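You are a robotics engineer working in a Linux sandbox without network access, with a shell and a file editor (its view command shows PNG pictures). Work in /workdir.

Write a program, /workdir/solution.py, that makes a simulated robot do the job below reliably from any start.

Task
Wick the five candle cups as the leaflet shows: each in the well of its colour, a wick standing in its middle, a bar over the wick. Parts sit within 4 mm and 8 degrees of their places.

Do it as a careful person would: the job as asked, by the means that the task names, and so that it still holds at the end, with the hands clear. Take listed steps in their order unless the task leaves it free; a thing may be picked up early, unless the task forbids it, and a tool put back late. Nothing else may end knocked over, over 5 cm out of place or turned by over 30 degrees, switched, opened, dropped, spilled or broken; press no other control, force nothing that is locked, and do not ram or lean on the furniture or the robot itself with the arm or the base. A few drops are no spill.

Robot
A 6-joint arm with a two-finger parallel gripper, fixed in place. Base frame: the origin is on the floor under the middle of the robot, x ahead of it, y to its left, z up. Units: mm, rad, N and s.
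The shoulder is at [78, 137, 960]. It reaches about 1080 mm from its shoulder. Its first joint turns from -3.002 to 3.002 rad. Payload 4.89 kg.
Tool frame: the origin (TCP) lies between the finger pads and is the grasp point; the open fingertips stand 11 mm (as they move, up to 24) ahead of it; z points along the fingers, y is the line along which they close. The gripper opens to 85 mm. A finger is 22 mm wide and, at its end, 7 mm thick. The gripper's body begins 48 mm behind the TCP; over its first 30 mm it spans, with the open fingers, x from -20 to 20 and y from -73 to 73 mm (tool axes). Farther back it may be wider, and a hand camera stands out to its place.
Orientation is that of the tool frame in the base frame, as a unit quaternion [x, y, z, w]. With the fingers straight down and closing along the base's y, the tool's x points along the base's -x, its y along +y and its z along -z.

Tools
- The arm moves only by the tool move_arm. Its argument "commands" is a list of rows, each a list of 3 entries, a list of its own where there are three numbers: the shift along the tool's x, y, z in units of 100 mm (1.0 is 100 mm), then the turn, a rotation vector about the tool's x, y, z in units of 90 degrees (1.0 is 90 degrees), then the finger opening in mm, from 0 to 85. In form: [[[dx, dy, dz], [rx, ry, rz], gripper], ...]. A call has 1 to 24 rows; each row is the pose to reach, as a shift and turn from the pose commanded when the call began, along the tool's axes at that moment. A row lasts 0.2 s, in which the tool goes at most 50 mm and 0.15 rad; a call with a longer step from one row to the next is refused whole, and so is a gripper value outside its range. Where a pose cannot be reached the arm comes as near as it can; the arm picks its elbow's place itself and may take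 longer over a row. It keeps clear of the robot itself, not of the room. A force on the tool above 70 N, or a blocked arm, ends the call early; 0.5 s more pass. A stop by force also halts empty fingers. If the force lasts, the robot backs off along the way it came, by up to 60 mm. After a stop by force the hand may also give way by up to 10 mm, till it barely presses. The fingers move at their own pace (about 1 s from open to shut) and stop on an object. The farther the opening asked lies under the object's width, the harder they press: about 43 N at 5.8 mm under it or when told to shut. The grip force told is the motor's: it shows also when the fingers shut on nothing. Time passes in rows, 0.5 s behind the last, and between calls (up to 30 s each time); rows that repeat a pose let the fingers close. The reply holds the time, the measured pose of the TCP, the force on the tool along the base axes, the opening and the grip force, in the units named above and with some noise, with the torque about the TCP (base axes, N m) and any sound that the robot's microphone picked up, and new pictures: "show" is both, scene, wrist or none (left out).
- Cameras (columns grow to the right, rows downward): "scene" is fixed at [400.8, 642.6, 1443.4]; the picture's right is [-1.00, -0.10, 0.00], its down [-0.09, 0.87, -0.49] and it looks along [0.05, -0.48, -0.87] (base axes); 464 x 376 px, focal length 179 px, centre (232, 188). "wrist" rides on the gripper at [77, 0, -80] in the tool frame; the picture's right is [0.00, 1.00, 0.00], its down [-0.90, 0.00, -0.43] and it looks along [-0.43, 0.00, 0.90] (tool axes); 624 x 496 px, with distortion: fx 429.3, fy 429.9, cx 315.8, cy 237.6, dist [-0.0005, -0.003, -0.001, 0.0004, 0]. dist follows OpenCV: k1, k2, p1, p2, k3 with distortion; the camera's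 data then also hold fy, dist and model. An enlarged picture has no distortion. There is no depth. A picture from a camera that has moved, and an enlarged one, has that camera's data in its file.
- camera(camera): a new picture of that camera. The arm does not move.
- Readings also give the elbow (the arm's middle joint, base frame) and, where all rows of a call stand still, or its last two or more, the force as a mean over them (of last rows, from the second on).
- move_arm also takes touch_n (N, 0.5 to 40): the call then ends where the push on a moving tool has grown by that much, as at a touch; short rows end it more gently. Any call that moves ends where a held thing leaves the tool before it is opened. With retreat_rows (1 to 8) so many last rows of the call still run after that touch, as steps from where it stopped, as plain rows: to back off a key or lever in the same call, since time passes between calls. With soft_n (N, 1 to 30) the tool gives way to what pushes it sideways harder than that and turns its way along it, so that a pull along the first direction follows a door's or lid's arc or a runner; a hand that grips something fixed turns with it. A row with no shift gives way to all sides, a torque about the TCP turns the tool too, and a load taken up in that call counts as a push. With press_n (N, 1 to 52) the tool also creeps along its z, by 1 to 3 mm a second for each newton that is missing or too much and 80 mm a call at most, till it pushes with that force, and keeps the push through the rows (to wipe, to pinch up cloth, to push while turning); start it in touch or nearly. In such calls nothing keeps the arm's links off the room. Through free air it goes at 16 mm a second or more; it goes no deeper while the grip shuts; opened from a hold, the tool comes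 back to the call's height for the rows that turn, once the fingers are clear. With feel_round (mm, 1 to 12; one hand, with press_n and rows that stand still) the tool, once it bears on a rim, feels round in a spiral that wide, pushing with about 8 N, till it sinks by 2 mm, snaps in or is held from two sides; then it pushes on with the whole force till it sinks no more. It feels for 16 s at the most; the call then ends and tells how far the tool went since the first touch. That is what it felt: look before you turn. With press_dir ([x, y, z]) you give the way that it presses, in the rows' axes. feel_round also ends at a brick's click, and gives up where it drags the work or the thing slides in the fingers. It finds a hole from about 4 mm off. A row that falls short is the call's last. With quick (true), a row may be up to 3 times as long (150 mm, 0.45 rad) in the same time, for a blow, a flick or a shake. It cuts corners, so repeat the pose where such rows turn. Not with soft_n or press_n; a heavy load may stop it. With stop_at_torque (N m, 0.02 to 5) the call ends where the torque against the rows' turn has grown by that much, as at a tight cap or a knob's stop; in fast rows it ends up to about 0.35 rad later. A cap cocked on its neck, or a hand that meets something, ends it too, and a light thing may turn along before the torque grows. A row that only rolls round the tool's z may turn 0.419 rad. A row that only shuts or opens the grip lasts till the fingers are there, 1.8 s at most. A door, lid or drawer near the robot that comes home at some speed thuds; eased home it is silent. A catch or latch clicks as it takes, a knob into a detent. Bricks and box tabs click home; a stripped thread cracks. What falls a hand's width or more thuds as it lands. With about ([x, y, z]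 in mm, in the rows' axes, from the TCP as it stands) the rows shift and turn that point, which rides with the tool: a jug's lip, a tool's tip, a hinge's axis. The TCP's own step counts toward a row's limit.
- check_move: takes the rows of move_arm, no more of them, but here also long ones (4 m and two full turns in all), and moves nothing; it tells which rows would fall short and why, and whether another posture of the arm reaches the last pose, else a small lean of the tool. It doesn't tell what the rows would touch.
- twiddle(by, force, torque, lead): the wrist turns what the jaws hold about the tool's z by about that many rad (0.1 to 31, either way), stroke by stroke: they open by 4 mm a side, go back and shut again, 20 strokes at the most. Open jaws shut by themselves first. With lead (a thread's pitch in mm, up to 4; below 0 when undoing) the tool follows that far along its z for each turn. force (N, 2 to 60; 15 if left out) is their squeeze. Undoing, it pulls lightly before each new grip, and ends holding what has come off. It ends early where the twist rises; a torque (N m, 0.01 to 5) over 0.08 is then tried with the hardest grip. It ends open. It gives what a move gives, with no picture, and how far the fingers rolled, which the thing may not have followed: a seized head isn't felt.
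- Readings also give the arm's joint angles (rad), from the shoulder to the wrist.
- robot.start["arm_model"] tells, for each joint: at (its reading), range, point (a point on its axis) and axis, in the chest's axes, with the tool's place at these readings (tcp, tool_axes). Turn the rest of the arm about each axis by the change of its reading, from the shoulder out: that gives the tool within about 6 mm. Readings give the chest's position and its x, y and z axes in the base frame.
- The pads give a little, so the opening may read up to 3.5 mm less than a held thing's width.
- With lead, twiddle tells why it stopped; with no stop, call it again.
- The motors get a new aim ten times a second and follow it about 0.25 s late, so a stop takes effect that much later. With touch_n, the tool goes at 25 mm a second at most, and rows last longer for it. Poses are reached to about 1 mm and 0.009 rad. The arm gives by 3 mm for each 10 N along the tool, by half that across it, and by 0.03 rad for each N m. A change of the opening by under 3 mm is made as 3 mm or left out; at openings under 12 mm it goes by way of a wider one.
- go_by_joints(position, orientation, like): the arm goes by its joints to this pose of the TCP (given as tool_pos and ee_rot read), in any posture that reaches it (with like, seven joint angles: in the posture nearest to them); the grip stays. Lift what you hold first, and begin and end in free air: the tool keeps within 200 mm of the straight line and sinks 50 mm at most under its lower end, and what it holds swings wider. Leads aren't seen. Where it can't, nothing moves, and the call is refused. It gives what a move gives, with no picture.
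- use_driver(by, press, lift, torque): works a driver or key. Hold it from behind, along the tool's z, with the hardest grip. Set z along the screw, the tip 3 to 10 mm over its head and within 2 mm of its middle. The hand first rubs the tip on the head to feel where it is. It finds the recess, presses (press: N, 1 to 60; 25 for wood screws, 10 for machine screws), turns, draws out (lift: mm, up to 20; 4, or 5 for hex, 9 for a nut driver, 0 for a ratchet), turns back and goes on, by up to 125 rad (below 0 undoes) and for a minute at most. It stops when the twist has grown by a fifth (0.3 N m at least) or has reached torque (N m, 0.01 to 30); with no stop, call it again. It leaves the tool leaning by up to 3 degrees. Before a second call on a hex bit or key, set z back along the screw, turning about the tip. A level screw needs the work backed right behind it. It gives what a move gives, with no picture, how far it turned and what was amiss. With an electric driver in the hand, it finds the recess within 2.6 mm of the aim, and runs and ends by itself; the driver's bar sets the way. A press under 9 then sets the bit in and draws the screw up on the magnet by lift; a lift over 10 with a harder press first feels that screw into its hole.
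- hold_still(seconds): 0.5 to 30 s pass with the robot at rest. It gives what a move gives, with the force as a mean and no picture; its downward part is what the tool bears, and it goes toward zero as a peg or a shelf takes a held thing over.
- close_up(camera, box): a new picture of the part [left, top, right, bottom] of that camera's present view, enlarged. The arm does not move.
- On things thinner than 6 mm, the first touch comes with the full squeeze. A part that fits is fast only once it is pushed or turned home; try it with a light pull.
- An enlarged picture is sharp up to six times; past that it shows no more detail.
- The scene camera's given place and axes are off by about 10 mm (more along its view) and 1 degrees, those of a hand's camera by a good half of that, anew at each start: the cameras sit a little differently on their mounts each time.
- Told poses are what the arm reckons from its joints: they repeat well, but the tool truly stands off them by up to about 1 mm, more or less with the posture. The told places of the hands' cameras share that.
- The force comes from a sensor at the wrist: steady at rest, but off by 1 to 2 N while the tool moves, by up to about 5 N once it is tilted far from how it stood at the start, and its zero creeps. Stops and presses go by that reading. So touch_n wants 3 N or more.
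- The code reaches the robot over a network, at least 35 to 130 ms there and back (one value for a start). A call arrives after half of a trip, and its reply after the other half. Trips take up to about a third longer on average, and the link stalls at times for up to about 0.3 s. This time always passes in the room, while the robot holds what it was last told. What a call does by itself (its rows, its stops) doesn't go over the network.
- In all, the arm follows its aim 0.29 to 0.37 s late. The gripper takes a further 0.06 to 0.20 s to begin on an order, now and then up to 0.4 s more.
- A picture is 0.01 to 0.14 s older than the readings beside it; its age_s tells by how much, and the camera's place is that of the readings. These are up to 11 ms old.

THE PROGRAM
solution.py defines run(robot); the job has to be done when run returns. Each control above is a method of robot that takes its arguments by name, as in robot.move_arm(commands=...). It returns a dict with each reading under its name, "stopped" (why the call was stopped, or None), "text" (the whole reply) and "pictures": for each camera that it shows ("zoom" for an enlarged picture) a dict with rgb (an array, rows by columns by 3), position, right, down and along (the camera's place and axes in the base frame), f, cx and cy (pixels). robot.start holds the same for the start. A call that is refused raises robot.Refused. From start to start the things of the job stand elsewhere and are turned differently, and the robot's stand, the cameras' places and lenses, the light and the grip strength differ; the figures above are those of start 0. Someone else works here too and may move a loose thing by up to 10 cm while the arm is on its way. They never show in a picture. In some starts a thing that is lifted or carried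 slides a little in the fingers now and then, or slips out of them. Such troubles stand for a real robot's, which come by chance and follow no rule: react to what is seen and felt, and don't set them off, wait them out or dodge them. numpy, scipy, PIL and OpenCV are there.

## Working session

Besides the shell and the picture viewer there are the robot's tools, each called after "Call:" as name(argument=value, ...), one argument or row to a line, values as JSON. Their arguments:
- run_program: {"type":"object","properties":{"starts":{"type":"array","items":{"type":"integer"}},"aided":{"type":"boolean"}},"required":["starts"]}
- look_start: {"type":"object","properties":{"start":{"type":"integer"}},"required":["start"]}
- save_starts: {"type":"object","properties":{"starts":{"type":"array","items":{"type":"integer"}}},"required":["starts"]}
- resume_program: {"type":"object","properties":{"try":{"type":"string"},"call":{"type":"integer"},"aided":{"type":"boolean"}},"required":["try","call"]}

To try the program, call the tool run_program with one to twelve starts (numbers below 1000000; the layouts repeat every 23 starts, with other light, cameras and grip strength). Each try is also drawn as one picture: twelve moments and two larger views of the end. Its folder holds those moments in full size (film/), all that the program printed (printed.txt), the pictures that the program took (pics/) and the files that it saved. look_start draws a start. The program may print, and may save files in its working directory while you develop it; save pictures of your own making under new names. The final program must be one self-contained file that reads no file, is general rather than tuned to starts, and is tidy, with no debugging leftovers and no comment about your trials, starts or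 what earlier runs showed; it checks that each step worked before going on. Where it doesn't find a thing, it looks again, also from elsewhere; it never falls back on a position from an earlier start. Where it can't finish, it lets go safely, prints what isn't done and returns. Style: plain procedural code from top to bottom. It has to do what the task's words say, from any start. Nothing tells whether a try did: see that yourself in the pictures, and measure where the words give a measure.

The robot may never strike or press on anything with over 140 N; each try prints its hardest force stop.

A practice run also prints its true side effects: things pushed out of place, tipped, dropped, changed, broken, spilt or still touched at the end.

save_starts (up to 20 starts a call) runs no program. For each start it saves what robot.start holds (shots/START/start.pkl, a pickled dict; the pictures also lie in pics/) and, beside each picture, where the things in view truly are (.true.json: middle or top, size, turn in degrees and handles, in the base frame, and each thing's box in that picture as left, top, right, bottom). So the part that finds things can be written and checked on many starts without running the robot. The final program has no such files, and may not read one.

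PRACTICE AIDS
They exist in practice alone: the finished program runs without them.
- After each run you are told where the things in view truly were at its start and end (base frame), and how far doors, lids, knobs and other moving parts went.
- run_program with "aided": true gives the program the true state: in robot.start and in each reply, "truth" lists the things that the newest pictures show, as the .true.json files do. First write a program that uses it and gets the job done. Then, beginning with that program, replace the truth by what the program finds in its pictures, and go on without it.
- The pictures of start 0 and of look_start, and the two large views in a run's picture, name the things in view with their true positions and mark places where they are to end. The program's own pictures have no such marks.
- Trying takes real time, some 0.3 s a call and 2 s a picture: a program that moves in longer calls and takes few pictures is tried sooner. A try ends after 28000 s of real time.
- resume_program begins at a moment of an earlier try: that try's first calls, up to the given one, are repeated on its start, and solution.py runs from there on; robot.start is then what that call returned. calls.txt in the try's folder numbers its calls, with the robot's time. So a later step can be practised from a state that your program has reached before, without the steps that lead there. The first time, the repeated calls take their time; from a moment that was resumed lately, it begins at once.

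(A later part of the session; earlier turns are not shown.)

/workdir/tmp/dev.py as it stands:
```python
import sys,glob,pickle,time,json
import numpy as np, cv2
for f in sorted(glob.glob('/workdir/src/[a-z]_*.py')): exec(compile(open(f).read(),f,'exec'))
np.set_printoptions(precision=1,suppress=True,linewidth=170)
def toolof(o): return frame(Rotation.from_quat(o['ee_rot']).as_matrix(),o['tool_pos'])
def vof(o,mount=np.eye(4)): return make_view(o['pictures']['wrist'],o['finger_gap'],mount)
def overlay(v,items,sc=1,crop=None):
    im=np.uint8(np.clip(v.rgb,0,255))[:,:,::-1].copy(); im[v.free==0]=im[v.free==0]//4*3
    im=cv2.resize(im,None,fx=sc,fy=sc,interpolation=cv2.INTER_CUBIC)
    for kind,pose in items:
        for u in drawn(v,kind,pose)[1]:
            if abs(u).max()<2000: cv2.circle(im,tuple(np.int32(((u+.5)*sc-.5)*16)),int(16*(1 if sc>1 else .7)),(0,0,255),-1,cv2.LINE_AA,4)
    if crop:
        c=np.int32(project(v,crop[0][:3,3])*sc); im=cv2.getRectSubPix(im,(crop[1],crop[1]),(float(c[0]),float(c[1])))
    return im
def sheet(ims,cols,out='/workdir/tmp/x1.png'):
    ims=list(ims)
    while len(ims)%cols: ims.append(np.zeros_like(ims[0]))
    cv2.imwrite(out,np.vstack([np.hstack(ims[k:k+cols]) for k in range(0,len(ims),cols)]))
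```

```bash
cd /workdir && cat src/d_motion.py src/e_plan.py
```

```text
# ---------------------------------------------------------------- the arm's reach and the room around the hand

ARM_REACH = 815
ARM_FOLDED = 165
ROLL_LIMIT = 2.9
TRAVEL_HEIGHT = 88


class Trouble(Exception):
    """A step didn't go as expected."""


def wrist_joints(world, position, pointing):
    """The middles of the wrist's three joints for this place and direction of the tool."""
    third = position - 242 * pointing
    x, y, _ = third - world.shoulder
    swing = np.arctan2(y, x) - np.arcsin(min(1, 133.5 / np.hypot(x, y)))
    side = np.array([-np.sin(swing), np.cos(swing), 0])
    second = third - 100 * unit(np.cross(pointing, side))
    return second - 133.5 * side, second, third


def reach_left(world, tool, nearest=-np.inf):
    """How far the wrist is from the end of the arm's reach, and from a least distance to the stand."""
    wrist = wrist_joints(world, tool[:3, 3], tool[:3, 2])[0] - world.shoulder
    return min(ARM_REACH - norm(wrist), norm(wrist[:2]) - nearest)


def roll_of(world, tool):
    """The angle of the arm's last joint at this pose."""
    _, second, third = wrist_joints(world, tool[:3, 3], tool[:3, 2])
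    x, y, _ = (third - second) @ tool[:3, :3]
    return np.arctan2(y, -x)


def rolled(world, position, pointing, roll):
    """The tool's pose with this place, direction and angle of the last joint."""
    _, second, third = wrist_joints(world, position, pointing)
    y = np.cross(third - second, pointing) / 100
    return frame(np.c_[np.cross(y, pointing), y, pointing], position) @ turn(Z, np.degrees(roll))


def pointing_down(yaw, pitch=0):
    return turn(Z, yaw) @ turn(Y, 180 + pitch)


def lean(tool):
    return angle(tool[:3, 2], -Z)


def way_out(tool):
    """The steepest direction in which the hand can leave without brushing what lies between the pads."""
    return unit(Z - tool[2, 1] * tool[:3, 1])


def backed_off(tool, height):
    return shift(*way_out(tool) * height / way_out(tool)[2]) @ tool


@lru_cache(maxsize=None)
def hand_balls(gap):
    """Balls (place in the tool's frame, radius) that make up the fingers, the body and the camera."""
    def filled(low, high, step, radius):
        points = grid(*[np.linspace(a, b, int(np.ceil((b - a) / step)) + 1) for a, b in zip(low, high)])
        return np.c_[points, np.full(len(points), radius)]

    finger = np.vstack([filled(*box, step, radius)
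                        for box, step, radius in zip(finger_boxes(gap), (4, 6, 8, 11), (0, 0, 1, 3))])
    camera = filled((-16, -14, -17), (16, 14, -5), 11, 9)
    camera[:, :3] = carry(frame(CAMERA_AXES, CAMERA_PLACE), camera[:, :3])
    return np.vstack([finger, finger * (1, -1, 1, 1), camera, filled((-16, -40, -80), (16, 40, -54), 11, 6),
                      filled((30, 0, -120), (70, 0, -110), 20, 20), filled((0, 0, -200), (0, 0, -115), 20, 46),
                      filled((-50, -24, -135), (-50, 24, -95), 20, 16)])


def arm_balls(world, tool, gap):
    balls = hand_balls(round(gap))
    first, second, third = wrist_joints(world, tool[:3, 3], tool[:3, 2])
    wrist = np.vstack([third - 30 * tool[:3, 2], np.linspace(third, second, 4), np.linspace(second, first, 5)])
    return np.vstack([carry(tool, balls[:, :3]), wrist]), np.r_[balls[:, 3], np.full(len(wrist), 66)]


def crowding(world, bodies, tool, gap):
    """A cost for how near the hand comes to these solids; infinite if it meets one or the ground."""
    points, radii = arm_balls(world, tool, gap)
    if (points[:, 2] - radii - ground(world, points)).min() < 0:
        return np.inf
    cost = 0
    for body in bodies:
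        if body.margin > 10 or (gap_to(body, points[::7]) - radii[::7]).min() < 50:
            spare = (gap_to(body, points) - radii).min() - body.margin
            if spare < 0:
                return np.inf
            cost = max(cost, max(0, body.comfort - spare) ** 2 / 3)
    return cost


def underside(world, tool):
    """The level of the lowest point of the hand and of what it holds."""
    points, radii = arm_balls(world, tool, world.opening)
    level = (points[:, 2] - radii).min()
    return min(level, extent(world.held.kind, tool @ world.in_hand)[0]) if world.held else level


# ---------------------------------------------------------------- moving

def take_reply(world, reply):
    """Note the readings; with a picture, give its view. The camera's pose is the finer reading."""
    world.reply, world.gap, view = reply, reply["finger_gap"], None
    world.tool = frame(Rotation.from_quat(reply["ee_rot"]).as_matrix(), reply["tool_pos"] + world.offset)
    if "wrist" in (reply.get("pictures") or {}):
        view = make_view(reply["pictures"]["wrist"], world.gap, world.mount, world.camera_place)
        world.offset = view.tool[:3, 3] - reply["tool_pos"]
        world.tool = view.tool
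    return view


def in_steps(start, poses, step):
    """The poses with as many more between them as the limits of a row ask for."""
    path = []
    for pose in poses:
        change = twist_of(inv(start) @ pose)
        count = int(max(norm(change[:3]) / step, norm(change[3:]) / 0.14)) + 1
        path += [start @ twist(change * (k + 1) / count) for k in range(count)]
        start = pose
    return path


def move(world, poses, step=45, picture=False, **options):
    """Go through the poses, or until a call is stopped; gives the view from the end if asked."""
    view, done = None, 0
    while done < len(poses):
        rows, last = [], world.tool
        while done < len(poses) and len(rows) < 24:
            path = in_steps(last, [poses[done]], step)
            if len(rows) + len(path) <= 24:
                done += 1
            rows += path[:24 - len(rows)]
            last = rows[-1]
        changes = [twist_of(inv(world.tool) @ pose) for pose in rows]
        commands = [[list(change[:3] / 100), list(change[3:] / (np.pi / 2)), world.opening] for change in changes]
        show = {"show": "wrist"} if picture and done == len(poses) else {}
        view = take_reply(world, world.robot.move_arm(commands=commands, **options, **show))
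        if world.reply["stopped"]:
            break
    return view


def move_freely(world, poses, step=45, picture=False):
    """Move where nothing should be met; before a picture, let the arm come to rest."""
    view = move(world, poses + poses[-1:] * (2 if picture else 0), step, picture)
    if world.reply["stopped"]:
        raise Trouble(world.reply["stopped"])
    return view


def feel_down(world, poses, force):
    """Move until something is touched, and tell by how much the last pose's height was missed."""
    move(world, poses, step=20, touch_n=force)
    return world.tool[2, 3] - poses[-1][2, 3]


def set_opening(world, opening):
    world.opening = float(np.clip(opening, 0, 85))
    move(world, [world.tool])


def holds(world, width):
    """Whether the fingers' opening tells of something this wide between them."""
    return max(width - 4.5, 1.5) < world.gap < width + 3


def let_go(world):
    world.held = None
    set_opening(world, world.hold.opening)


def aloft(world, tool):
    """The pose, raised if need be until the hand and its load pass over everything on the table."""
    return backed_off(tool, max(0, world.jig[2, 3] + TRAVEL_HEIGHT - underside(world, tool)))


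def back_off(world):
    """After a trouble: open the fingers if they have lost their load, and rise."""
    if world.held and (not holds(world, world.hold.width) or "left the tool" in (world.reply["stopped"] or "")):
        let_go(world)
    move(world, [aloft(world, world.tool)], step=25)


def swing(world, start, end):
    """Poses from one to another, with the last joint turning within its range."""
    rolls = roll_of(world, start), roll_of(world, end)
    count = int(max(distance(start, end) / 43, abs(rolls[1] - rolls[0]) / 0.125,
                    angle(start[:3, 2], end[:3, 2]) / 7)) + 1
    return [rolled(world, start[:3, 3] * (1 - k) + end[:3, 3] * k, unit(start[:3, 2] * (1 - k) + end[:3, 2] * k),
                   rolls[0] * (1 - k) + rolls[1] * k) for k in np.arange(1, count + 1) / count]


def travel(world, goal):
    """Go up, across and down to a pose, and give the view from there.

    Where the direct way is barred, the hand goes by way of the room before the board.
    """
    start, end = aloft(world, world.tool), aloft(world, goal)
    middle = carry(world.board, (np.clip(carry(inv(world.board), (start + end)[:3, 3] / 2)[0], -150, 150), -120, 160))
    hub = rolled(world, middle, -Z, (roll_of(world, start) + roll_of(world, end)) / 2)
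    for stops in ([start, end], [start, hub, end]):
        path = [aloft(world, pose) for a, b in zip(stops, stops[1:]) for pose in swing(world, a, b)]
        if all(reach_left(world, pose) > 2 and crowding(world, surroundings(world), pose, world.opening) < np.inf
               for pose in path):
            break
    rise = [start, start] if distance(start, world.tool) > 5 else []
    sink = [end, goal] if distance(end, goal) > 1 else []
    return move_freely(world, rise + path + sink, picture=True)


def arrive(world, goal):
    """Travel to a pose that has to be reached."""
    view = travel(world, goal)
    if distance(world.tool, goal) > 4: log('  arrival off %.1f %.1f' % (distance(world.tool, goal), angle(world.tool[:3, 2], goal[:3, 2]))) #D
    if distance(world.tool, goal) > 6 or angle(world.tool[:3, 2], goal[:3, 2]) > 3:
        raise Trouble("the arm falls short")
    return view

# ---------------------------------------------------------------- choosing how to take and set down a part

def grip(base, tip, pitch, width, cost, skew=0):
    """Holds in a part's frame: the fingertips' middle at `tip`, the hand pitched about the closing line.

    A skewed hold comes down rolled about the part's x; the closing fingers then turn the part true.
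    """
    pose = base @ shift(*tip) @ pointing_down(0, pitch) @ shift(0, 0, -fingertip(width))
    return [Record(pose=pose, approach=turn(X, skew) @ pose, width=width, opening=min(width + play, 85),
                   cost=cost + extra) for play, extra in ((18, 0), (9, 6))]


def bar_grips(pitch, sine, cosine):
    """Holds by the ends, across the width and across the thickness."""
    holds, pointing, sideways = [], -np.array([sine, 0, cosine]), np.array([-cosine, 0, sine])
    for (overlap, cost), x in itertools.product(((8.5, 4), (6.5, 10)), (0, 6, -6)):
        depth = overlap - 8 * abs(sine) - 6 * abs(cosine)
        holds += grip(turn(Z, 90), depth * pointing + x * sideways, pitch, 66, cost + abs(x))
    for x, cost, thickness in ((0, 0, 8), (16, 5, 8), (-16, 5, 8), (30, 45, 12), (-30, 45, 12)):
        if abs(pitch) > 45:
            break
        tip = np.array((x, 0, (-2.5 if pitch else -0.8) + 11 * abs(sine)))
        holds += grip(np.eye(4), tip, pitch, 16, cost)
        holds += grip(turn(X, 180), tip - (2 if pitch else 3.5) * Z, pitch, 16, cost + 10)
        for sign in (1, -1):
            holds += grip(np.eye(4), tip - Z, pitch, 16, cost + 15, skew=15 * sign)
            holds += grip(np.eye(4), tip - 2 * Z, pitch, 16, cost + 25, skew=30 * sign)
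            for skew in (0, 15, -15):
                holds += grip(shift(0, 0, 6 - thickness / 2) @ turn(X, 90 * sign), tip, pitch, thickness,
                              cost + 15 + abs(skew), skew)
    return holds


@lru_cache(maxsize=None)
def grips(kind):
    holds = []
    for pitch in (0, 15, -15, 25, -25, 35, -35, 45, -45, 60, -60, 90, -90, 120, -120, 135, -135, 150, -150, 180):
        sine, cosine = np.sin(np.radians(pitch)), np.cos(np.radians(pitch))
        if kind == "bar":
            holds += bar_grips(pitch, sine, cosine)
        if kind == "cup":
            holds += grip(np.eye(4), (-10 * sine, 0, 3.5 * cosine), pitch, 52, 0)
        if kind == "wick" and abs(pitch) <= 35:
            holds += grip(np.eye(4), 25 * Z, pitch, 3.5, 0)
        if kind == "wick" and -90 <= pitch <= -25:
            holds += grip(np.eye(4), (4.3 - 11 * cosine, 0, -2), pitch, 3.5, 10)
    return sorted(holds, key=lambda hold: hold.cost + (lean(hold.pose) / 15) ** 2)


def turned(kind, pose):
    """The poses that look the same as this one."""
    return [pose @ turn(Z, yaw) for yaw in range(0, 360, 180 if kind == "bar" else 10)]


def easiest(world, bodies, poses, hand, hold, bound):
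    """Among (cost, pose) of a part, the one that is easiest for the hand at `hand` in the part's frame."""
    options = []
    for extra, pose in poses:
        tool = pose @ hand
        cost = extra + (lean(tool) / 10) ** 2
        if cost < bound and lean(tool) < 67 and abs(tool[2, 1]) < 0.65:
            spare = min(reach_left(world, backed_off(tool, height), ARM_FOLDED) for height in (0, 125))
            roll = roll_of(world, tool)
            if spare > 8 and abs(roll) < ROLL_LIMIT:
                options.append((cost + max(0, 40 - spare) / 5 + 0.6 * abs(roll + 0.5), len(options), pose))
    best = bound, None
    for cost, _, pose in sorted(options):
        tight = 0
        for height, gap in ((0, hold.opening), (0, hold.width), (25, hold.opening), (55, hold.opening)):
            if cost + tight < best[0]:
                tight = max(tight, crowding(world, bodies, backed_off(pose @ hand, height), gap))
        if cost + tight < best[0]:
            best = cost + tight, pose
    return best


def seat(world, kind, well):
    """Where a part of this kind belongs at a well."""
    if kind == "cup":
        return world.jig @ shift(*WELLS[well]) @ shift(0, 0, 27.5 - WELL_DEPTH)
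    cup = seat(world, "cup", well)
    return cup @ shift(0, 0, CUP_FLOOR + 12.5) if kind == "wick" else cup @ shift(0, 0, 29.5) @ turn(Z, 90)


def sits_rightly(kind, pose, place):
    skew = angle(pose[:3, 0], place[:3, 0]) if kind == "bar" else 0
    return (distance(pose, place) < (6 if kind == "cup" else 3.5)
            and angle(pose[:3, 2], Z) < 6 and min(skew, 180 - skew) < 6)


def seated(world, kind, well):
    """The part that sits rightly at this well, or None."""
    place = seat(world, kind, well)
    for part in world.parts:
        if part.kind == kind and part.colour in (None, well) and sits_rightly(kind, part.pose, place):
            return part
    return None


def resting(world, kind, spot, attitude):
    """The pose of a part in this attitude a little above a spot on the board."""
    pose = world.board @ shift(*spot) @ attitude
    return shift(0, 0, world.board[2, 3] - extent(kind, pose)[0] + (4 if kind == "bar" else 1)) @ pose


def free_spot(world, part):
    """The spot on the board that is farthest from all else, where a part can be set down for a new hold."""
    spots, bodies = grid(range(-240, 121, 30), (-85, -55, -25), [0]), obstacles(world, part)
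    points = carry(world.board, spots + 15 * Z)
    free = np.min([gap_to(body, points) for body in bodies], axis=0)
    return spots[np.argmax(np.minimum(free, 130) - 0.03 * norm(points - part.pose[:3, 3], axis=1))]


def destinations(world, part, well):
    """Where a part may be brought, the best first: to its seat, or onto the board upright, lying or as it is.

    Each is given as the well (or None), the poses with their costs, and the solids around them.
    """
    kind = part.kind
    if well is not None:
        place, under = seat(world, kind, well), [seated(world, other, well) for other in KINDS[:KINDS.index(kind)]]
        rim = [solid(seat(world, "cup", well), (0, 0, 27.5), 26, wall=3.7, margin=0.3, comfort=0)] if under else []
        yield (well, [(0, tipped(pose, 8) if kind == "wick" else pose) for pose in turned(kind, place)],
               close_to(obstacles(world, part, *under), place[:3, 3], 380) + rim)
    spot = free_spot(world, part)
    bodies = close_to(obstacles(world, part), carry(world.board, spot), 380)
    tilts = [(0, turn(X, 0))] + {"bar": [(6, turn(X, 25)), (6, turn(X, -25))],
                                 "cup": [(12, turn(Y, 15)), (12, turn(Y, -15))], "wick": []}[kind]
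    headings = (90, 270, 60, 120, 240, 300, 0, 180) if kind == "bar" else range(0, 360, 30)
    yield None, [(cost, resting(world, kind, spot, turn(Z, yaw) @ tilt))
                 for cost, tilt in tilts for yaw in headings], bodies
    over = {"bar": [turn(Z, 90) @ turn(X, 90), turn(Z, 90) @ turn(X, -90)],
            "cup": [turn(Y, 90), turn(Y, -90)], "wick": [turn(Y, 96), turn(Y, -96)]}[kind]
    yield None, [(0, resting(world, kind, spot, turn(Z, yaw) @ lying)) for lying in over for yaw in (0, 180)], bodies
    yield None, [(0, resting(world, kind, spot, frame(world.board[:3, :3].T @ part.pose[:3, :3])))], bodies


def misgiving(part, tool):
    """A cost for coming at a part in a way that has failed before."""
    return 50 * sum(angle(tool[:3, 2], failed[:3, 2]) < 18 and angle(tool[:3, 1], failed[:3, 1]) < 25
                    for failed in part.failed_tools)


def plan_pick(world, part, well, leeway=0):
    """The easiest hold that brings a part to a well, or else to where it is easier to take; or None.

    The hand may come closer than usual to the things around the part by `leeway`.
    """
    here = [Record(**{**vars(body), "margin": body.margin - leeway})
            for body in close_to(obstacles(world, part), part.pose[:3, 3], 380)]
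    start = part.pose if part.kind == "bar" else about_axis(part.pose[:3, 3], part.pose[:3, 2])
    poses = turned(part.kind, start)
    for target, goals, there in destinations(world, part, well):
        best = Record(cost=150, hold=None)
        for hold in grips(part.kind):
            put_cost, goal = easiest(world, there, goals, hold.pose, hold, best.cost - hold.cost)
            if goal is not None:
                starts = [(misgiving(part, pose @ hold.approach), pose) for pose in poses]
                cost, pose = easiest(world, here, starts, hold.approach, hold, best.cost - hold.cost - put_cost)
                if pose is not None:
                    best = Record(cost=hold.cost + put_cost + cost, hold=hold, tool=pose @ hold.approach,
                                  goal=goal, well=target)
        if best.hold:
            return best
    return None


def plan_put(world, well):
    """The well (or None) and the pose to bring the held part to, as it now sits in the hand.

    Where nothing else suits, it goes onto the board as it hangs from a hand that points down.
    """
    for target, goals, there in destinations(world, world.held, well):
        raised = [(cost + 30, shift(0, 0, 4) @ pose) for cost, pose in goals if target is None]
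        _, goal = easiest(world, there, goals + raised, inv(world.in_hand), world.hold, 150)
        if goal is not None:
            return target, goal
    tool = rolled(world, carry(world.board, free_spot(world, world.held)), -Z, 0)
    return None, shift(0, 0, world.board[2, 3] - underside(world, tool)) @ tool @ world.in_hand
```

```bash
cd /workdir && cat src/f_look.py
```

```text
# ---------------------------------------------------------------- looking around

# Places on the board to look at (x, y), each with the hand's yaw and pitch.
SURVEY = [(-290, -20, 150, 0), (-330, -90, 125, 0), (-330, -70, 80, 10), (-250, -80, 100, 20),
          (-130, -150, 125, 10), (-30, -100, 75, 20), (90, -240, 50, 10), (180, -200, 110, 10),
          (270, -150, 60, 10), (300, 40, 35, 0), (350, 100, 60, 0), (330, 80, 90, 0), (300, -10, 125, 0)]
WIDER_SURVEY = [(420, 100, 60, 0), (450, -40, 100, 0), (430, -150, 40, 0), (300, -280, 70, 10), (150, -280, 30, 10),
                (0, -280, 100, 10), (-150, -260, 60, 10), (-320, -220, 130, 10), (-400, -60, 120, 0),
                (-360, 100, 100, 0), (-280, 90, 135, 0), (-100, 20, 60, 0), (120, 0, 110, 0), (260, 120, 70, 0)]
JIG_VIEWS = [(-70, 100, 130, 0), (70, 100, 125, 0), (70, 100, 50, 0), (-70, 100, 55, 0)]


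def hide_held(world, view):
    """Mark the pixels that the held part covers."""
    if world.held and world.held.kind != "wick":
        pixels = project(view, carry(view.tool @ world.in_hand, EDGES[world.held.kind][:, :3]))
        cover = cv2.fillConvexPoly(np.zeros_like(view.free), cv2.convexHull(np.int32(pixels)), 1)
        view.free = view.free & (1 - cv2.dilate(cover, np.ones((7, 7), np.uint8)))


def look(world, places, away=350, height=10):
    """Views of places on the board, past what is held; the hand leans out where it can't reach otherwise."""
    views, sight = [], CAMERA_PLACE + CAMERA_AXES @ (0.35 * away if world.held else 0, 0, away)
    if not world.held:
        world.opening = 85
    for x, y, yaw, pitch in places:
        target = shift(*carry(world.board, (x, y, height)))
        for leaning in range(pitch, -45, -10):
            tool = target @ pointing_down(yaw, leaning) @ shift(*-sight)
            if (reach_left(world, tool) > 20 and abs(roll_of(world, tool)) < ROLL_LIMIT
                    and crowding(world, surroundings(world), tool, 85) < np.inf):
                try:
                    views.append(travel(world, aloft(world, tool)))
                    hide_held(world, views[-1])
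                except Trouble as trouble:
                    print(f"Leaving out a view: {trouble}")
                    back_off(world)
                break
    return views


def refit(world, views, part, pose, least=1):
    """A part's pose in these views, close to the one expected, and its score."""
    kind, views = part.kind, screened(views, obstacles(world, part), pose[:3, 3])
    if kind == "cup":
        pose = mouth_up(world, views, pose, part.colour)
    guesses = [pose] + [pose @ turn(X, roll) for roll in (10, -10) if kind == "bar"]
    offsets = grid(span(4, 1), span(4, 1), [0] if len(views) == 1 else [-2, 0, 2])
    slack = (3, 3, 0.2 if len(views) == 1 else 3, 0.1, 0.1, 0.1)
    return settled(world, views, kind, *best_fit(views, kind, guesses, offsets, 1.5, least=least, slack=slack), least)


def refit_in_cup(world, views, cup, *ignored):
    """The pose and the score of a wick in a cup at this pose: upright, unless a leaning one fits better."""
    upright = shift(*cup[:3, 3] + (CUP_FLOOR + 12.5) * Z)
    views, offsets = screened(views, obstacles(world, *ignored), upright[:3, 3]), grid(span(2, 1), span(2, 1), [0])
    standing = best_fit(views, "wick", [upright], offsets, 1.5, slack=TIED)
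    guesses = [shift(0, 0, tilt / 6) @ tipped(upright, tilt, yaw)
               for tilt in (3, 6, 9) for yaw in range(0, 360, 30)]
    leaning = best_fit(views, "wick", guesses, offsets, 1.5, tries=6, slack=(2, 2, 0.1, 0.05, 0.05, 0.05))
    log('     in cup: standing %.2f leaning %.2f tilt %.0f' % (standing[1], leaning[1], angle(leaning[0][:3, 2], Z))) #D
    return leaning if leaning[1] > standing[1] + 0.1 else standing


def update_jig(world, views):
    """Follow the jig, with what it bears, if it has been moved."""
    views = screened(views_of(views, world.jig[:3, 3]), obstacles(world)[1:], world.jig[:3, 3], 200)
    if len(views) < 2 or score(views, "jig", world.jig, least=2) > 0.4:
        return
    guesses = [world.jig @ turn(Z, yaw) for yaw in span(20, 2)]
    pose, mark = best_fit(views, "jig", guesses, grid(span(110, 5), span(110, 5), [0]), 3, least=2, slack=FLAT)
    log('JIG', pose[:3, 3], mark) #D
    if mark > 0.45:
        for part in world.parts:
            if ground(world, part.pose[:3, 3]) == world.jig[2, 3]:
                part.pose = pose @ inv(world.jig) @ part.pose
        world.jig = pose


def judge(world, views, part):
    """A known part's pose and score in these views; None if they don't show enough of its place.

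    A wick under a bar doesn't show well in any.
    """
    near = views_of(views, part.pose[:3, 3])
    showing = [view for view in screened(near, obstacles(world, part), part.pose[:3, 3])
               if agreement(view, part.kind, part.pose) is not None]
    if len(showing) < 2 or (part.kind == "wick" and is_covered(world, part)):
        return None
    return refit(world, near, part, part.pose, least=2)


def take_stock(world, views, well=None):
    """Bring the list of parts up to date; those in their seats only at a well that the views were taken of."""
    if len(views) < 2:
        return
    update_jig(world, views)
    for kind in KINDS:
        elsewhere = [seated(world, kind, other) for other in ALL_WELLS if other != well]
        for part in [part for part in world.parts if part.kind == kind and not among(part, elsewhere)]:
            seen = judge(world, views, part)
            if seen:
                log('stock', kind, part.pose[:3, 3], '->', seen[0][:3, 3], 'tilt %.1f mark %.2f' % (angle(seen[0][:3, 2], Z), seen[1])) #D
                part.pose, part.mark = seen
                if part.mark < ACCEPT[kind]:
                    forget(world, part)
        if sum(part.kind == kind and part.failures < 3 for part in world.parts + [world.held] if part) < len(WELLS):
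            add_parts(world, views, kind)
    dbg_stock(world, views) #D


def sides_of(world, point, *sides):
    """Places for views of a point; each side is a yaw, counted from the way the arm reaches, and a pitch."""
    x, y, _ = carry(inv(world.board), point)
    return [(x, y, heading(point - world.shoulder) + yaw, pitch) for yaw, pitch in sides]


def look_for_mouth(world, cup):
    """Look along a lying cup from both ends, to tell its mouth from its base."""
    x, y, _ = carry(inv(world.board), cup.pose[:3, 3])
    views = look(world, [(x, y, heading(way * cup.pose[:3, 2]), -15) for way in (1, -1)], away=280, height=25)
    cup.pose = refit(world, views, cup, cup.pose)[0] if views else cup.pose


def close_views(world, well):
    """Views of a well from close by, which show the floor of its cup."""
    places = sides_of(world, seat(world, "cup", well)[:3, 3], (-60, 10), (0, 10), (60, 10))
    return look(world, places, away=230, height=55)


def inspect(world, well):
    log('INSPECT', well) #D
    take_stock(world, close_views(world, well), well)


def in_doubt(world, views, well):
    """Whether these views speak against a part that is thought to sit rightly at a well."""
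    for part in filter(None, [seated(world, kind, well) for kind in KINDS]):
        seen = judge(world, views, part)
        log('  well', well, part.kind, seen and (seen[0][:3, 3] - seat(world, part.kind, well)[:3, 3], 'tilt %.1f mark %.2f' % (angle(seen[0][:3, 2], Z), seen[1]))) #D
        if seen and (seen[1] < 0.55 or not sits_rightly(part.kind, seen[0], seat(world, part.kind, well))):
            return True
    return False


def look_around(world, point):
    """Take stock of what lies around a point, and of the wells near it."""
    views = look(world, sides_of(world, point, (-40, 0), (0, 10), (40, 0)))
    take_stock(world, views)
    for well in ALL_WELLS:
        apart = level_distance(shift(*point), seat(world, "cup", well))
        if apart < 40 or (apart < 120 and in_doubt(world, views, well)):
            inspect(world, well)


def look_at_jig(world):
    """Check that all that has been seated is still in its place."""
    views = look(world, JIG_VIEWS, away=290, height=70)
    take_stock(world, views)
    for well in ALL_WELLS:
        if in_doubt(world, views, well):
            inspect(world, well)


def find_workplace(world):
    """Find the jig, the board, the leaflet and the parts, and how the camera sits on the hand."""
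    for x, y in ((170, 480), (400, 420), (-60, 480), (170, 600), (170, 330)):
        tool = shift(*world.shoulder + (x, y, 150)) @ pointing_down(90, 5)
        first = move_freely(world, swing(world, world.tool, tool), picture=True)
        jig = spot_jig(first)
        if jig is None:
            continue
        world.jig, world.board = jig, facing_robot(jig) @ shift(0, -100, -JIG_SIZE[2])
        world.leaflet = behind(world.board)
        views = [first] + look(world, [(0, 60, 30, 0), (0, 60, 150, 0)])
        world.mount, world.jig = calibrate(views, jig)
        if score(views, "jig", world.jig) < 0.5:
            world.mount = np.eye(4)
            continue
        world.board = find_board(views, world.jig)
        world.leaflet = find_leaflet(views, world.board)
        views += look(world, SURVEY)
        world.mount, world.jig = calibrate(views, world.jig)
        world.board = find_board(views, world.jig)
        world.colours = label_colours(views, world.jig)
        log('jig', world.jig[:3, 3], heading(world.jig[:3, 0]), 'board', world.board[:3, 3], heading(world.board[:3, 0]), 'mount', world.mount[:3, 3], 'leaflet', (inv(world.board) @ world.leaflet)[:3, 3]) #D
        take_stock(world, views)
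        return
    raise Trouble("the jig isn't found")
```

```bash
cd /workdir && cat src/g_job.py src/z_debug.py
```

```text
# ---------------------------------------------------------------- taking and setting down

# How far over its seat a part is held for the look before it goes in, and how far over it begins to go in.
LOOK_HEIGHT = {"cup": 58, "wick": 66, "bar": 52}
ENTRY_HEIGHT = {"cup": WELL_DEPTH, "wick": 48, "bar": CUP_FLOOR + 25}
MOST_FAILURES = 7


def aside(world, tool, way):
    """The pose, shifted level along the fingers' closing line: toward the robot, or below 0 away from it."""
    side = unit(tool[:3, 1] * (1, 1, 0))
    return shift(*side * way * np.copysign(1, side @ (world.shoulder - tool[:3, 3]))) @ tool


def past_bar(world, tool):
    """The pose, shifted across the held bar, so that the camera sees what lies under it."""
    if abs(world.in_hand[1, 0]) < 0.7:
        return aside(world, tool, 32)
    return shift(*-30 * unit(tool[:3, 0] * (1, 1, 0))) @ tool


def approach(world, part, plan):
    """Go over a part, see it from there and correct the plan; tells whether the part lay as was thought."""
    world.opening = plan.hold.opening
    rise = extent(part.kind, part.pose)[1] + 16 - underside(world, plan.tool)
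    if part.kind == "bar" and part.pose[2, 3] > world.jig[2, 3] + 30:
        rise += 25
    view = arrive(world, backed_off(plan.tool, rise))
    pose, mark = refit(world, [view], part, part.pose)
    dbg(world, 'pick', view, part.kind, pose, mark, part.pose) #D
    if mark < ACCEPT[part.kind]:
        raise Trouble(f"a {part.kind} isn't where it was")
    change = twist_of(inv(part.pose) @ pose)
    plan.tool, part.pose = pose @ inv(part.pose) @ plan.tool, pose
    if norm(change[3:5]) > 1:
        raise Trouble(f"a {part.kind} lies the other way round")
    return norm(change[:3]) < 2.5 and norm(change[3:]) < 0.1


def close_on(world, part, plan):
    """Go down to a part and shut the fingers on it."""
    over = backed_off(plan.tool, world.tool[2, 3] - plan.tool[2, 3] - 6)
    missed = feel_down(world, [over, plan.tool], 4)
    if missed > 2.5:
        raise Trouble(f"the fingers met something on their way to a {part.kind}")
    if world.reply["stopped"]:
        move(world, [shift(0, 0, 1) @ world.tool])
    set_opening(world, plan.hold.width - 7)
    log('  grip missed %.1f gap %.1f force %.0f' % (missed, world.gap, world.reply["grasp_force"]), world.reply["stopped"]) #D
    if not holds(world, plan.hold.width):
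        set_opening(world, plan.hold.opening)
        raise Trouble(f"the fingers didn't close on a {part.kind}")


def pick(world, part, well):
    """Take a part, with a hold that suits its way to the well; gives the well, or None if none does."""
    if part.kind == "cup" and abs(part.pose[2, 2]) < 0.7:
        look_for_mouth(world, part)
    for attempt in range(3):
        plan = plan_pick(world, part, well) or plan_pick(world, part, well, leeway=2)
        if plan is None:
            raise Trouble(f"no way to hold a {part.kind}")
        log('pick', part.kind, part.pose[:3, 3], 'tilt %d -> well' % angle(part.pose[:3, 2], Z), well, plan.well, 'cost %d grip %d/%d lean %d' % (plan.cost, plan.hold.width, plan.hold.opening, lean(plan.tool))) #D
        try:
            if approach(world, part, plan) or attempt == 2:
                close_on(world, part, plan)
                break
        except Trouble:
            part.failed_tools.append(plan.tool)
            raise
    forget(world, part)
    part.failed_tools, error = [], (inv(world.tool) @ plan.tool)[:3, 3]
    world.held, world.hold, world.in_hand = part, plan.hold, shift(error[0], 0, error[2]) @ inv(plan.hold.pose)
    return plan.well


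def find_held(world, view):
    """The held part's pose in the tool's frame, or None; it may have slid or swung between the pads."""
    kind, expected = world.held.kind, view.tool @ world.in_hand
    pivot, axes = view.tool @ shift(0, 0, fingertip(world.gap) - 7), view.tool[:3, :3].T
    pose = fit([view], kind, expected, slack=(1, 1, 0.3, 0.02, 0.02, 0.02) if kind == "wick" else LOOSE)
    mark = score([view], kind, pose) if kind == "wick" and distance(pose, expected) < 1.5 else 0
    for pitches, reach, enough, lead in (((0,), 4, 1, 0.04), (span(48, 6), 14, 0.6, 0.12)):
        if mark < enough:
            guesses = [pivot @ turn(Y, pitch) @ inv(pivot) @ expected for pitch in pitches]
            found = best_fit([view], kind, guesses, grid(span(reach, 1), [0], span(reach, 1)) @ axes, 2,
                             slack=(2, 2, 2, 0.05, 0.05, 0.05))
            if found[1] > mark + lead:
                pose, mark = found
    dbg(world, 'hold', view, kind, pose, mark, expected) #D
    return inv(view.tool) @ pose if mark > 0.42 else None


def measure_entry(world, view, well):
    """Where the held part has to go in at a well, and where it has to end: two level shifts from its seat."""
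    kind = world.held.kind
    hide_held(world, view)
    place = seat(world, kind, well)
    if kind == "cup":
        views = screened([view], obstacles(world)[1:], place[:3, 3], 200)
        jig, mark = best_fit(views, "jig", [world.jig], grid(span(4, 1), span(4, 1), [0]), 1.5, slack=FLAT)
        entry = end = carry(jig, WELLS[well])
        dbg(world, 'jig', views[0], 'jig', jig, mark, world.jig) #D
    else:
        views = screened([view], obstacles(world, seated(world, "cup", well)), place[:3, 3])
        cup, mark = best_fit(views, "cup", [seat(world, "cup", well)], grid(span(4, 1), span(4, 1), [0]), 1.5,
                             slack=FLAT)
        dbg(world, 'target', views[0], 'cup', cup, mark, seat(world, "cup", well)) #D
        entry = end = cup[:3, 3]
    if kind == "bar":
        wick, wick_mark = refit_in_cup(world, [view], cup, seated(world, "wick", well))
        dbg(world, 'target', view, 'wick', wick, wick_mark, seated(world, "wick", well).pose) #D
        entry, mark = carry(wick, 40 * Z), min(mark, wick_mark)
    if mark < 0.35:
        raise Trouble(f"the place for the {kind} isn't as it was")
    return [shift(*(point - place[:3, 3])[:2], 0) for point in (entry, end)]


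def insert(world, view, well, goal):
    """Lower the held part into its seat, and tell whether it got there.

    A wick comes down tipped and a little short, and then slides until the tab's low edge meets the wall
    of the recess in the cup's floor.
    """
    kind, hand = world.held.kind, inv(world.in_hand)
    entry, end = [offset @ goal @ shift(-1.7 if kind == "wick" else 0, 0, 0) @ hand
                  for offset in measure_entry(world, view, well)]
    above, near = [shift(0, 0, height) @ entry for height in (LOOK_HEIGHT[kind] - 4, ENTRY_HEIGHT[kind] + 10)]
    move_freely(world, [above, above, near], step=25)
    path = [shift(0, 0, ENTRY_HEIGHT[kind] - 8) @ entry, shift(0, 0, -3) @ end]
    missed = feel_down(world, path, 8 if kind == "cup" else 3) - 3
    log('  put missed %.1f' % missed, 'off', (world.tool[:3, 3] - path[-1][:3, 3])[:2], 'force', world.reply['force'], short(world.reply["stopped"])) #D
    if missed > (5 if kind == "wick" else 2.5):
        move_freely(world, [shift(0, 0, LOOK_HEIGHT[kind] - missed) @ world.tool], step=20)
        return False
    if kind == "wick":
        home = shift(*3.7 * goal[:2, 0], missed) @ end
        move(world, [home, home], step=1.5, touch_n=4)
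        log('  slid off', (world.tool[:3, 3] - home[:3, 3]), 'force', world.reply['force'], short(world.reply["stopped"])) #D
    return True


def shows_wick(world, views, well):
    """Whether one of the views shows the wick of a well standing in its place."""
    wick = seated(world, "wick", well)
    return any(refit_in_cup(world, [view], seat(world, "cup", well), wick)[1] > 0.5 for view in views)


def check_seat(world, part, well):
    """Tell from above whether the part sits rightly, from one side and if in doubt from the other too.

    A bar has to have its wick through it; a wick that doesn't show there is no longer counted on.
    """
    above, place, views = world.tool, seat(world, part.kind, well), []
    world.opening = 85
    for way in (32, -32):
        views.append(move_freely(world, [aside(world, above, way)], step=12, picture=True))
        if part.kind == "wick":
            part.pose, mark = refit_in_cup(world, views, seat(world, "cup", well), part)
        else:
            part.pose, mark = refit(world, views, part, place)
        dbg(world, 'left', views[-1], part.kind, part.pose, mark, place) #D
        threaded = part.kind != "bar" or shows_wick(world, views[-1:], well)
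        if threaded and mark > ACCEPT[part.kind] and seated(world, part.kind, well):
            return True
    if part.kind == "bar" and not shows_wick(world, views + close_views(world, well), well):
        forget(world, seated(world, "wick", well))
    return False


def put(world, well):
    """Set the held part into its seat at a well, or else onto the board, and see how it came to rest."""
    part, kind = world.held, world.held.kind
    for attempt in range(8):
        target, goal = plan_put(world, well if attempt < 5 else None)
        hover = shift(0, 0, 40 if target is None else LOOK_HEIGHT[kind]) @ goal @ inv(world.in_hand)
        view = arrive(world, past_bar(world, hover) if kind == "bar" and target is not None else hover)
        if not holds(world, world.hold.width):
            raise Trouble(f"the {kind} has slipped out")
        thought, seen = world.in_hand, find_held(world, view)
        if seen is not None:
            world.in_hand, change = seen, twist_of(inv(thought) @ seen)
            if (norm(change[:3]) > 3.5 or norm(change[3:]) > 0.09) and attempt < 7:
                continue
        if target is None:
            feel_down(world, [shift(0, 0, -12) @ goal @ inv(world.in_hand)], 3)
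            break
        if seen is None:
            well = None
        elif insert(world, view, target, goal):
            break
        elif attempt >= 2:
            raise Trouble(f"the {kind} doesn't go in")
    part.pose = world.tool @ world.in_hand
    let_go(world)
    world.parts.append(part)
    move_freely(world, [backed_off(world.tool, 8), backed_off(aloft(world, world.tool), 12)], step=30)
    if target is None or not check_seat(world, part, target):
        part.failures += 1
        look_around(world, part.pose[:3, 3])


# ---------------------------------------------------------------- the job

def open_wells(world, kind):
    """The wells that are ready for a part of this kind and don't have it yet, the farthest first."""
    before = KINDS[:KINDS.index(kind)]
    wells = [well for well in ALL_WELLS
             if not seated(world, kind, well) and all(seated(world, other, well) for other in before)]
    return sorted(wells, key=lambda well: carry(inv(world.board) @ world.jig, WELLS[well])[0])


def strays(world, kind, well):
    """The parts at a well that are in the way of one of this kind, the uppermost kind first."""
    return [part for other in KINDS[KINDS.index(kind):][::-1] for part in world.parts
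            if part.kind == other and level_distance(part.pose, seat(world, "cup", well)) < 34]


def next_move(world, kind):
    """The part to take next and its well (None: out of the way), or None if there is nothing to be done.

    Parts that gave no trouble go first; among them the high-lying ones, which may rest on others.
    """
    done, choices = [seated(world, kind, well) for well in ALL_WELLS], []
    loose = [part for part in world.parts if part.kind == kind and not among(part, done)]
    for rank, well in enumerate(open_wells(world, kind)):
        suited = [part for part in loose if part.colour in (None, well)]
        for part in strays(world, kind, well)[:1] or suited:
            cost = part.failures + is_covered(world, part), rank, distance(part.pose, world.jig) - 10 * part.pose[2, 3]
            if part.failures < MOST_FAILURES:
                choices.append((cost, part, well if among(part, suited) else None))
    return min(choices, key=lambda choice: choice[0])[1:] if choices else None


def carry_out(world, part, well):
    """Take a part and bring it to a well or out of the way; after a trouble, look and go on."""
    for attempt in range(5):
        try:
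            if not world.held:
                well = pick(world, part, well)
            ready = attempt < 2 and well in open_wells(world, part.kind) and not strays(world, part.kind, well)
            put(world, well if ready else None)
        except Trouble as trouble:
            print(f"Looking again: {trouble}")
            log('TROUBLE', world.tool[:3, 3], trouble) #D
            part.failures += 1
            place = world.tool if world.held or world.reply["stopped"] else part.pose
            back_off(world)
            look_around(world, place[:3, 3])
        if not world.held:
            return
    raise Trouble(f"the {part.kind} can't be set down")


def undone(world):
    return [(kind, well) for kind in KINDS for well in ALL_WELLS if not seated(world, kind, well)]


def do_step(world, kind):
    """Give every well that is ready for it a part of this kind, and check the result."""
    searches = iter((SURVEY + JIG_VIEWS, WIDER_SURVEY, SURVEY + JIG_VIEWS))
    for _ in range(25):
        if not open_wells(world, kind):
            break
        chosen = next_move(world, kind)
        if chosen:
            carry_out(world, *chosen)
            continue
        places = next(searches, None)
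        if places is None:
            break
        take_stock(world, look(world, places))
        for well in ALL_WELLS:
            if open_wells(world, kind) and not next_move(world, kind):
                inspect(world, well)
    look_at_jig(world)


def do_job(world):
    """Do the steps in their order; go back to an earlier one if its result doesn't hold."""
    rounds = dict.fromkeys(KINDS, 0)
    while True:
        due = [kind for kind in KINDS if open_wells(world, kind) and rounds[kind] < 3]
        if not due:
            return
        rounds[due[0]] += 1
        do_step(world, due[0])


def withdraw(world):
    """Set down what is still held, and raise the open hand clear of everything."""
    if world.held:
        spot = carry(world.board, free_spot(world, world.held))
        over = aloft(world, shift(*(spot - (world.tool @ world.in_hand)[:3, 3])[:2], 0) @ world.tool)
        move(world, [aloft(world, world.tool), over])
        feel_down(world, [shift(0, 0, spot[2] - underside(world, world.tool)) @ world.tool], 3)
        let_go(world)
    move(world, [backed_off(aloft(world, world.tool), 40)], step=25)


def run(robot):
    start = robot.start
    start = dbg_start(robot) #D
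    shoulder = np.add(start["chest position"], start["arm_model"]["point"][0])
    world = Record(robot=robot, shoulder=shoulder, camera_place=told_place(start), mount=np.eye(4),
                   offset=np.zeros(3), opening=85, parts=[], held=None)
    take_reply(world, start)
    dbg_begin(world) #D
    try:
        find_workplace(world)
    except (Trouble, robot.Refused) as trouble:
        print(f"Not done: all cups, wicks and bars; {trouble}")
        return
    try:
        do_job(world)
    except (Trouble, robot.Refused) as trouble:
        print(f"Stopped: {trouble}")
    withdraw(world)
    for kind, well in undone(world):
        print(f"Not done: the {kind} at well {well + 1}.")
    dbg_end(world) #D

import pickle, time
np.set_printoptions(precision=1, suppress=True, linewidth=200)
CAP = 1250
RESUME = None
DBG = Record(world=None, n=0, file=None, calls=0)
NAMES = {'cup': 'candle cup', 'wick': 'tabbed wick', 'bar': 'centring bar', 'jig': 'pouring jig'}
def short(s): return None if s is None else s[:40]
def log(*a, quiet=False):
    if DBG.world is None: return
    print('%4d %5.0fs' % (DBG.calls, DBG.world.reply['t']), *a, file=DBG.file, flush=True)
DROPS = dict(cup=2, wick=2, bar=2)
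def staged(world, f, k):
    rows = k['commands']
    if not hasattr(DBG, 'rng'):
        DBG.rng = np.random.default_rng(int(abs(world.reply['tool_pos'][0] * 1000 + world.reply['tool_pos'][1] * 10 + world.shoulder[1] * 7777))); DBG.left = dict(DROPS)
    fresh = world.held and getattr(DBG, 'hold', None) is not world.in_hand and getattr(DBG, 'part', None) is not world.held
    if world.held and 'touch_n' not in k and len(rows) > 8 and fresh:
        DBG.part = world.held
        if DBG.left[world.held.kind] and DBG.rng.random() < 0.5:
            DBG.left[world.held.kind] -= 1
            n = int(DBG.rng.integers(3, 7) if DBG.rng.random() < 0.7 else DBG.rng.integers(3, len(rows) - 1))
            rows = rows[:n] + [[a, b, min(85, world.hold.width + 14)] for a, b, _ in rows[n:n + 2]]
            r = dict(f(commands=rows)); r['stopped'] = 'staged in row %d: the held thing left the tool' % n
            return r
    return f(**k)
def dbg_start(robot):
    if 'arm_model' in robot.start: return robot.start
    start = dict(robot.camera(camera='wrist')); start['arm_model'] = dict(point=[RESUME]); start['chest position'] = np.zeros(3)
    return start
def dbg_begin(world):
    DBG.world = world; DBG.file = open('log.txt', 'w'); robot = world.robot
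    class Counting:
        def __getattr__(self, name):
            f = getattr(robot, name)
            if name in ('start', 'Refused'): return f
            def g(*a, **k):
                DBG.calls += 1
                if world.reply['t'] > CAP: log('CAP'); raise SystemError('cap')
                r = staged(world, f, k) if name == 'move_arm' and 'truth' in world.reply else f(*a, **k)
                if r.get('stopped') and 'as much as was asked' not in r['stopped']: log('STOP', r['stopped'], r['tool_pos'], r['finger_gap'])
                if 'out of reach' in r['text']: log('SHORT', [l for l in r['text'].splitlines() if 'out of reach' in l][0][40:], r['tool_pos'])
                return r
            return g
    world.robot = Counting()
def truth_err(world, kind, pose):
    T = [t for t in world.reply.get('truth') or [] if t['name'] == NAMES[kind]]
    if not T: return ''
    t = min(T, key=lambda t: norm(pose[:3, 3] - t['centre']))
    return 'vs truth %s tilt %.0f/%s' % (pose[:3, 3] - t['centre'], angle(pose[:3, 2], Z), t.get('tilt'))
def picture_of(view, items):
    im = np.uint8(np.clip(view.rgb, 0, 255))[:, :, ::-1].copy(); im[view.free == 0] = im[view.free == 0] // 4 * 3
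    for kind, pose, colour in items:
        for u in drawn(view, kind, pose)[1]:
            if abs(u).max() < 2000: cv2.circle(im, tuple(np.int32(u * 16)), 12, colour, -1, cv2.LINE_AA, 4)
    return im
def keep(view):
    d = dict(vars(view)); d['rgb'] = cv2.imencode('.png', DBG.world.reply['pictures']['wrist']['rgb'])[1]; d['pic'] = {k: v for k, v in DBG.world.reply['pictures']['wrist'].items() if k != 'rgb'}; d['mount'] = DBG.world.mount; d['free'] = cv2.imencode('.png', view.free)[1]; d['spread'] = {}; d['place'] = DBG.world.camera_place; d.pop('tensor'); return d
def dbg(world, name, view, kind, pose, mark, before):
    ch = twist_of(inv(before) @ pose)
    log('   ', name, kind, 'mark %.2f' % mark, 'd', pose[:3, 3] - before[:3, 3], 'rot', np.degrees(ch[3:]), truth_err(world, kind, pose))
    cv2.imwrite('d%04d_%s_%s.jpg' % (DBG.calls, name, kind), picture_of(view, [(kind, pose, (0, 0, 255))]))
    pickle.dump(dict(view=keep(view), kind=kind, pose=pose, before=before, truth=world.reply.get('truth'), jig=world.jig), open('d%04d_%s_%s.pkl' % (DBG.calls, name, kind), 'wb'))
def dbg_stock(world, views):
    log('parts:', ' '.join('%s%s(%d,%d,%d t%d %.2f)' % (p.kind[0], '' if p.colour is None else p.colour, *p.pose[:3, 3], angle(p.pose[:3, 2], Z), p.mark) for p in world.parts))
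    ims = [picture_of(v, [(p.kind, p.pose, (0, 0, 255)) for p in world.parts]) for v in views]
    while len(ims) % 3: ims.append(0 * ims[0])
    cv2.imwrite('d%04d_stock.jpg' % DBG.calls, np.vstack([np.hstack(ims[k:k + 3]) for k in range(0, len(ims), 3)]))
    dbg_state(world)
def dbg_state(world):
    pickle.dump({k: v for k, v in vars(world).items() if k not in ('robot', 'reply')}, open('s%04d.pkl' % DBG.calls, 'wb'))
def dbg_end(world):
    log('END undone', undone(world), 'cpu %.0f' % time.process_time(), 'MB', __import__('resource').getrusage(0).ru_maxrss // 1024); print('end t=%.0f' % world.reply['t'], 'undone', undone(world))
```

```bash
cd /workdir && cat tmp/sv.py tmp/t44.py tmp/t36.py tmp/t40.py tmp/stocks.py; ls runs | tail -20
```

```text
exec(open('/workdir/tmp/dev.py').read())
def log(*a,**k): pass
PLACE=[CAMERA_PLACE]
def pics(run): return sorted(glob.glob(run+'/pics/*_wrist.png'))[1:]
def pview(f,mount,gap=85):
    p=json.load(open(f[:-4]+'.json')); p['rgb']=cv2.imread(f)[:,:,::-1].copy(); return make_view(p,gap,mount,PLACE[0])
def first_world(run):
    s=sorted(glob.glob(run+'/s0*.pkl'))[0]; return W(s), int(s[-8:-4])
def survey(run,n=12):
    w,call=first_world(run); return w,[pview(f,w.mount) for f in pics(run)[:n]]

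def W(f):
    w=Record(**pickle.load(open(f,'rb')))
    if not hasattr(w,'leaflet'): w.leaflet=behind(w.board)
    PLACE[0]=w.camera_place
    return w
exec(open('/workdir/tmp/stocks.py').read())
for f in sys.argv[1:]:
    w=W(f)
    for p in w.parts:
        if p.kind=='bar' and ground(w,p.pose[:3,3])>760 and p.pose[2,3]<800:
            p.failed_tools=[]
            for lee in (0,2):
                t=time.time(); plan=plan_pick(w,p,0,lee)
                print(f,p.pose[:3,3],'tilt %d'%angle(p.pose[:3,2],Z),'lee',lee,'t %.1f'%(time.time()-t),plan and (round(plan.cost),plan.well,plan.hold.width,plan.hold.opening,'lean %d'%lean(plan.tool),'goal tilt %d'%angle(plan.goal[:3,2],Z),plan.hold.pose[:3,3]))
                if plan: break
exec(open('/workdir/tmp/dev.py').read())
w=Record(**pickle.load(open('runs/015_start68/s0113.pkl','rb')))
p=[p for p in w.parts if p.kind=='bar' and p.pose[1,3]>740 and p.pose[2,3]<770][0]
here=close_to(obstacles(w,p),p.pose[:3,3],380)
rows=[]
for h in grips('bar'):
    for pose in turned('bar',p.pose):
        tool=pose@h.approach
        if lean(tool)>67 or abs(tool[2,1])>.65: continue
        sp=[reach_left(w,backed_off(tool,k)) for k in (0,125)]
        if min(sp)<-15 or abs(roll_of(w,tool))>2.9: continue
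        worst=(99,)
        for height,gap in ((0,h.opening),(0,h.width),(25,h.opening),(55,h.opening)):
            pts,r=arm_balls(w,backed_off(tool,height),gap)
            worst=min(worst,((pts[:,2]-r-ground(w,pts)).min(),'ground',height))
            for k,b in enumerate(here): worst=min(worst,((gap_to(b,pts)-r).min()-b.margin,'body %s'%inv(b.inverse)[:3,3].round(),height,(inv(tool)@np.r_[pts[np.argmin(gap_to(b,pts)-r)],1])[:3].round().astype(int).tolist()))
        rows.append((worst[0],'w %d/%d cost %.0f lean %.0f dir %.0f reach %s'%(h.width,h.opening,h.cost,lean(tool),heading(tool[:3,2]),np.round(sp)),worst[1:]))
for r in sorted(rows,key=lambda r:-r[0])[:22]: print('%.1f'%r[0],*r[1:])
exec(open('/workdir/tmp/stocks.py').read())
votes=[]
def log(*a,**k):
    if 'mouth vote' in a[0]: votes.append(a[0].split()[2]+'/'+a[0].split()[4])
for run in sys.argv[1:]:
    out=[]
    for call,w,fs in stocks(run):
        PLACE[0]=w.camera_place
        views=[pview(f,w.mount) for f in fs]
        for p in w.parts:
            if p.kind=='cup':
                near=views_of(views,p.pose[:3,3])
                if len(near)>=2:
                    mouth_up(w,screened(near,obstacles(w,p),p.pose[:3,3]),p.pose,p.colour)
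                    if float(votes[-1].split('/')[0])<0.25: out.append('%d:c%d t%d %s'%(call,p.colour,angle(p.pose[:3,2],Z),votes[-1]))
    print(run,len(votes),out); votes.clear()
exec(open('/workdir/tmp/sv.py').read())
def stocks(run):
    """(call, world after, picture files) for each stock event"""
    fs=pics(run); pos=[np.array(json.load(open(f[:-4]+'.json'))['position']) for f in fs]
    at=0
    for s in sorted(glob.glob(run+'/s0*.pkl')):
        w=W(s); call=int(s[-8:-4])
        im=cv2.imread(run+'/d%04d_stock.jpg'%call)
        n=sum(im[r:r+496,c:c+624].mean()>3 for r in range(0,im.shape[0],496) for c in range(0,im.shape[1],624))
        eye=carry(w.tool,w.camera_place)
        ks=[k for k in range(at,len(fs)) if norm(pos[k]-eye)<0.3]
        if not ks: continue
        k=ks[0]; at=k+1
        yield call,w,fs[k-n+1:k+1]
019_start11
019_start13
019_start15
019_start17
019_start2
019_start3
019_start4
019_start5
019_start8
020_start88
021_start10
021_start12
021_start14
021_start16
021_start18
021_start19
021_start20
021_start6
021_start7
021_start9
```

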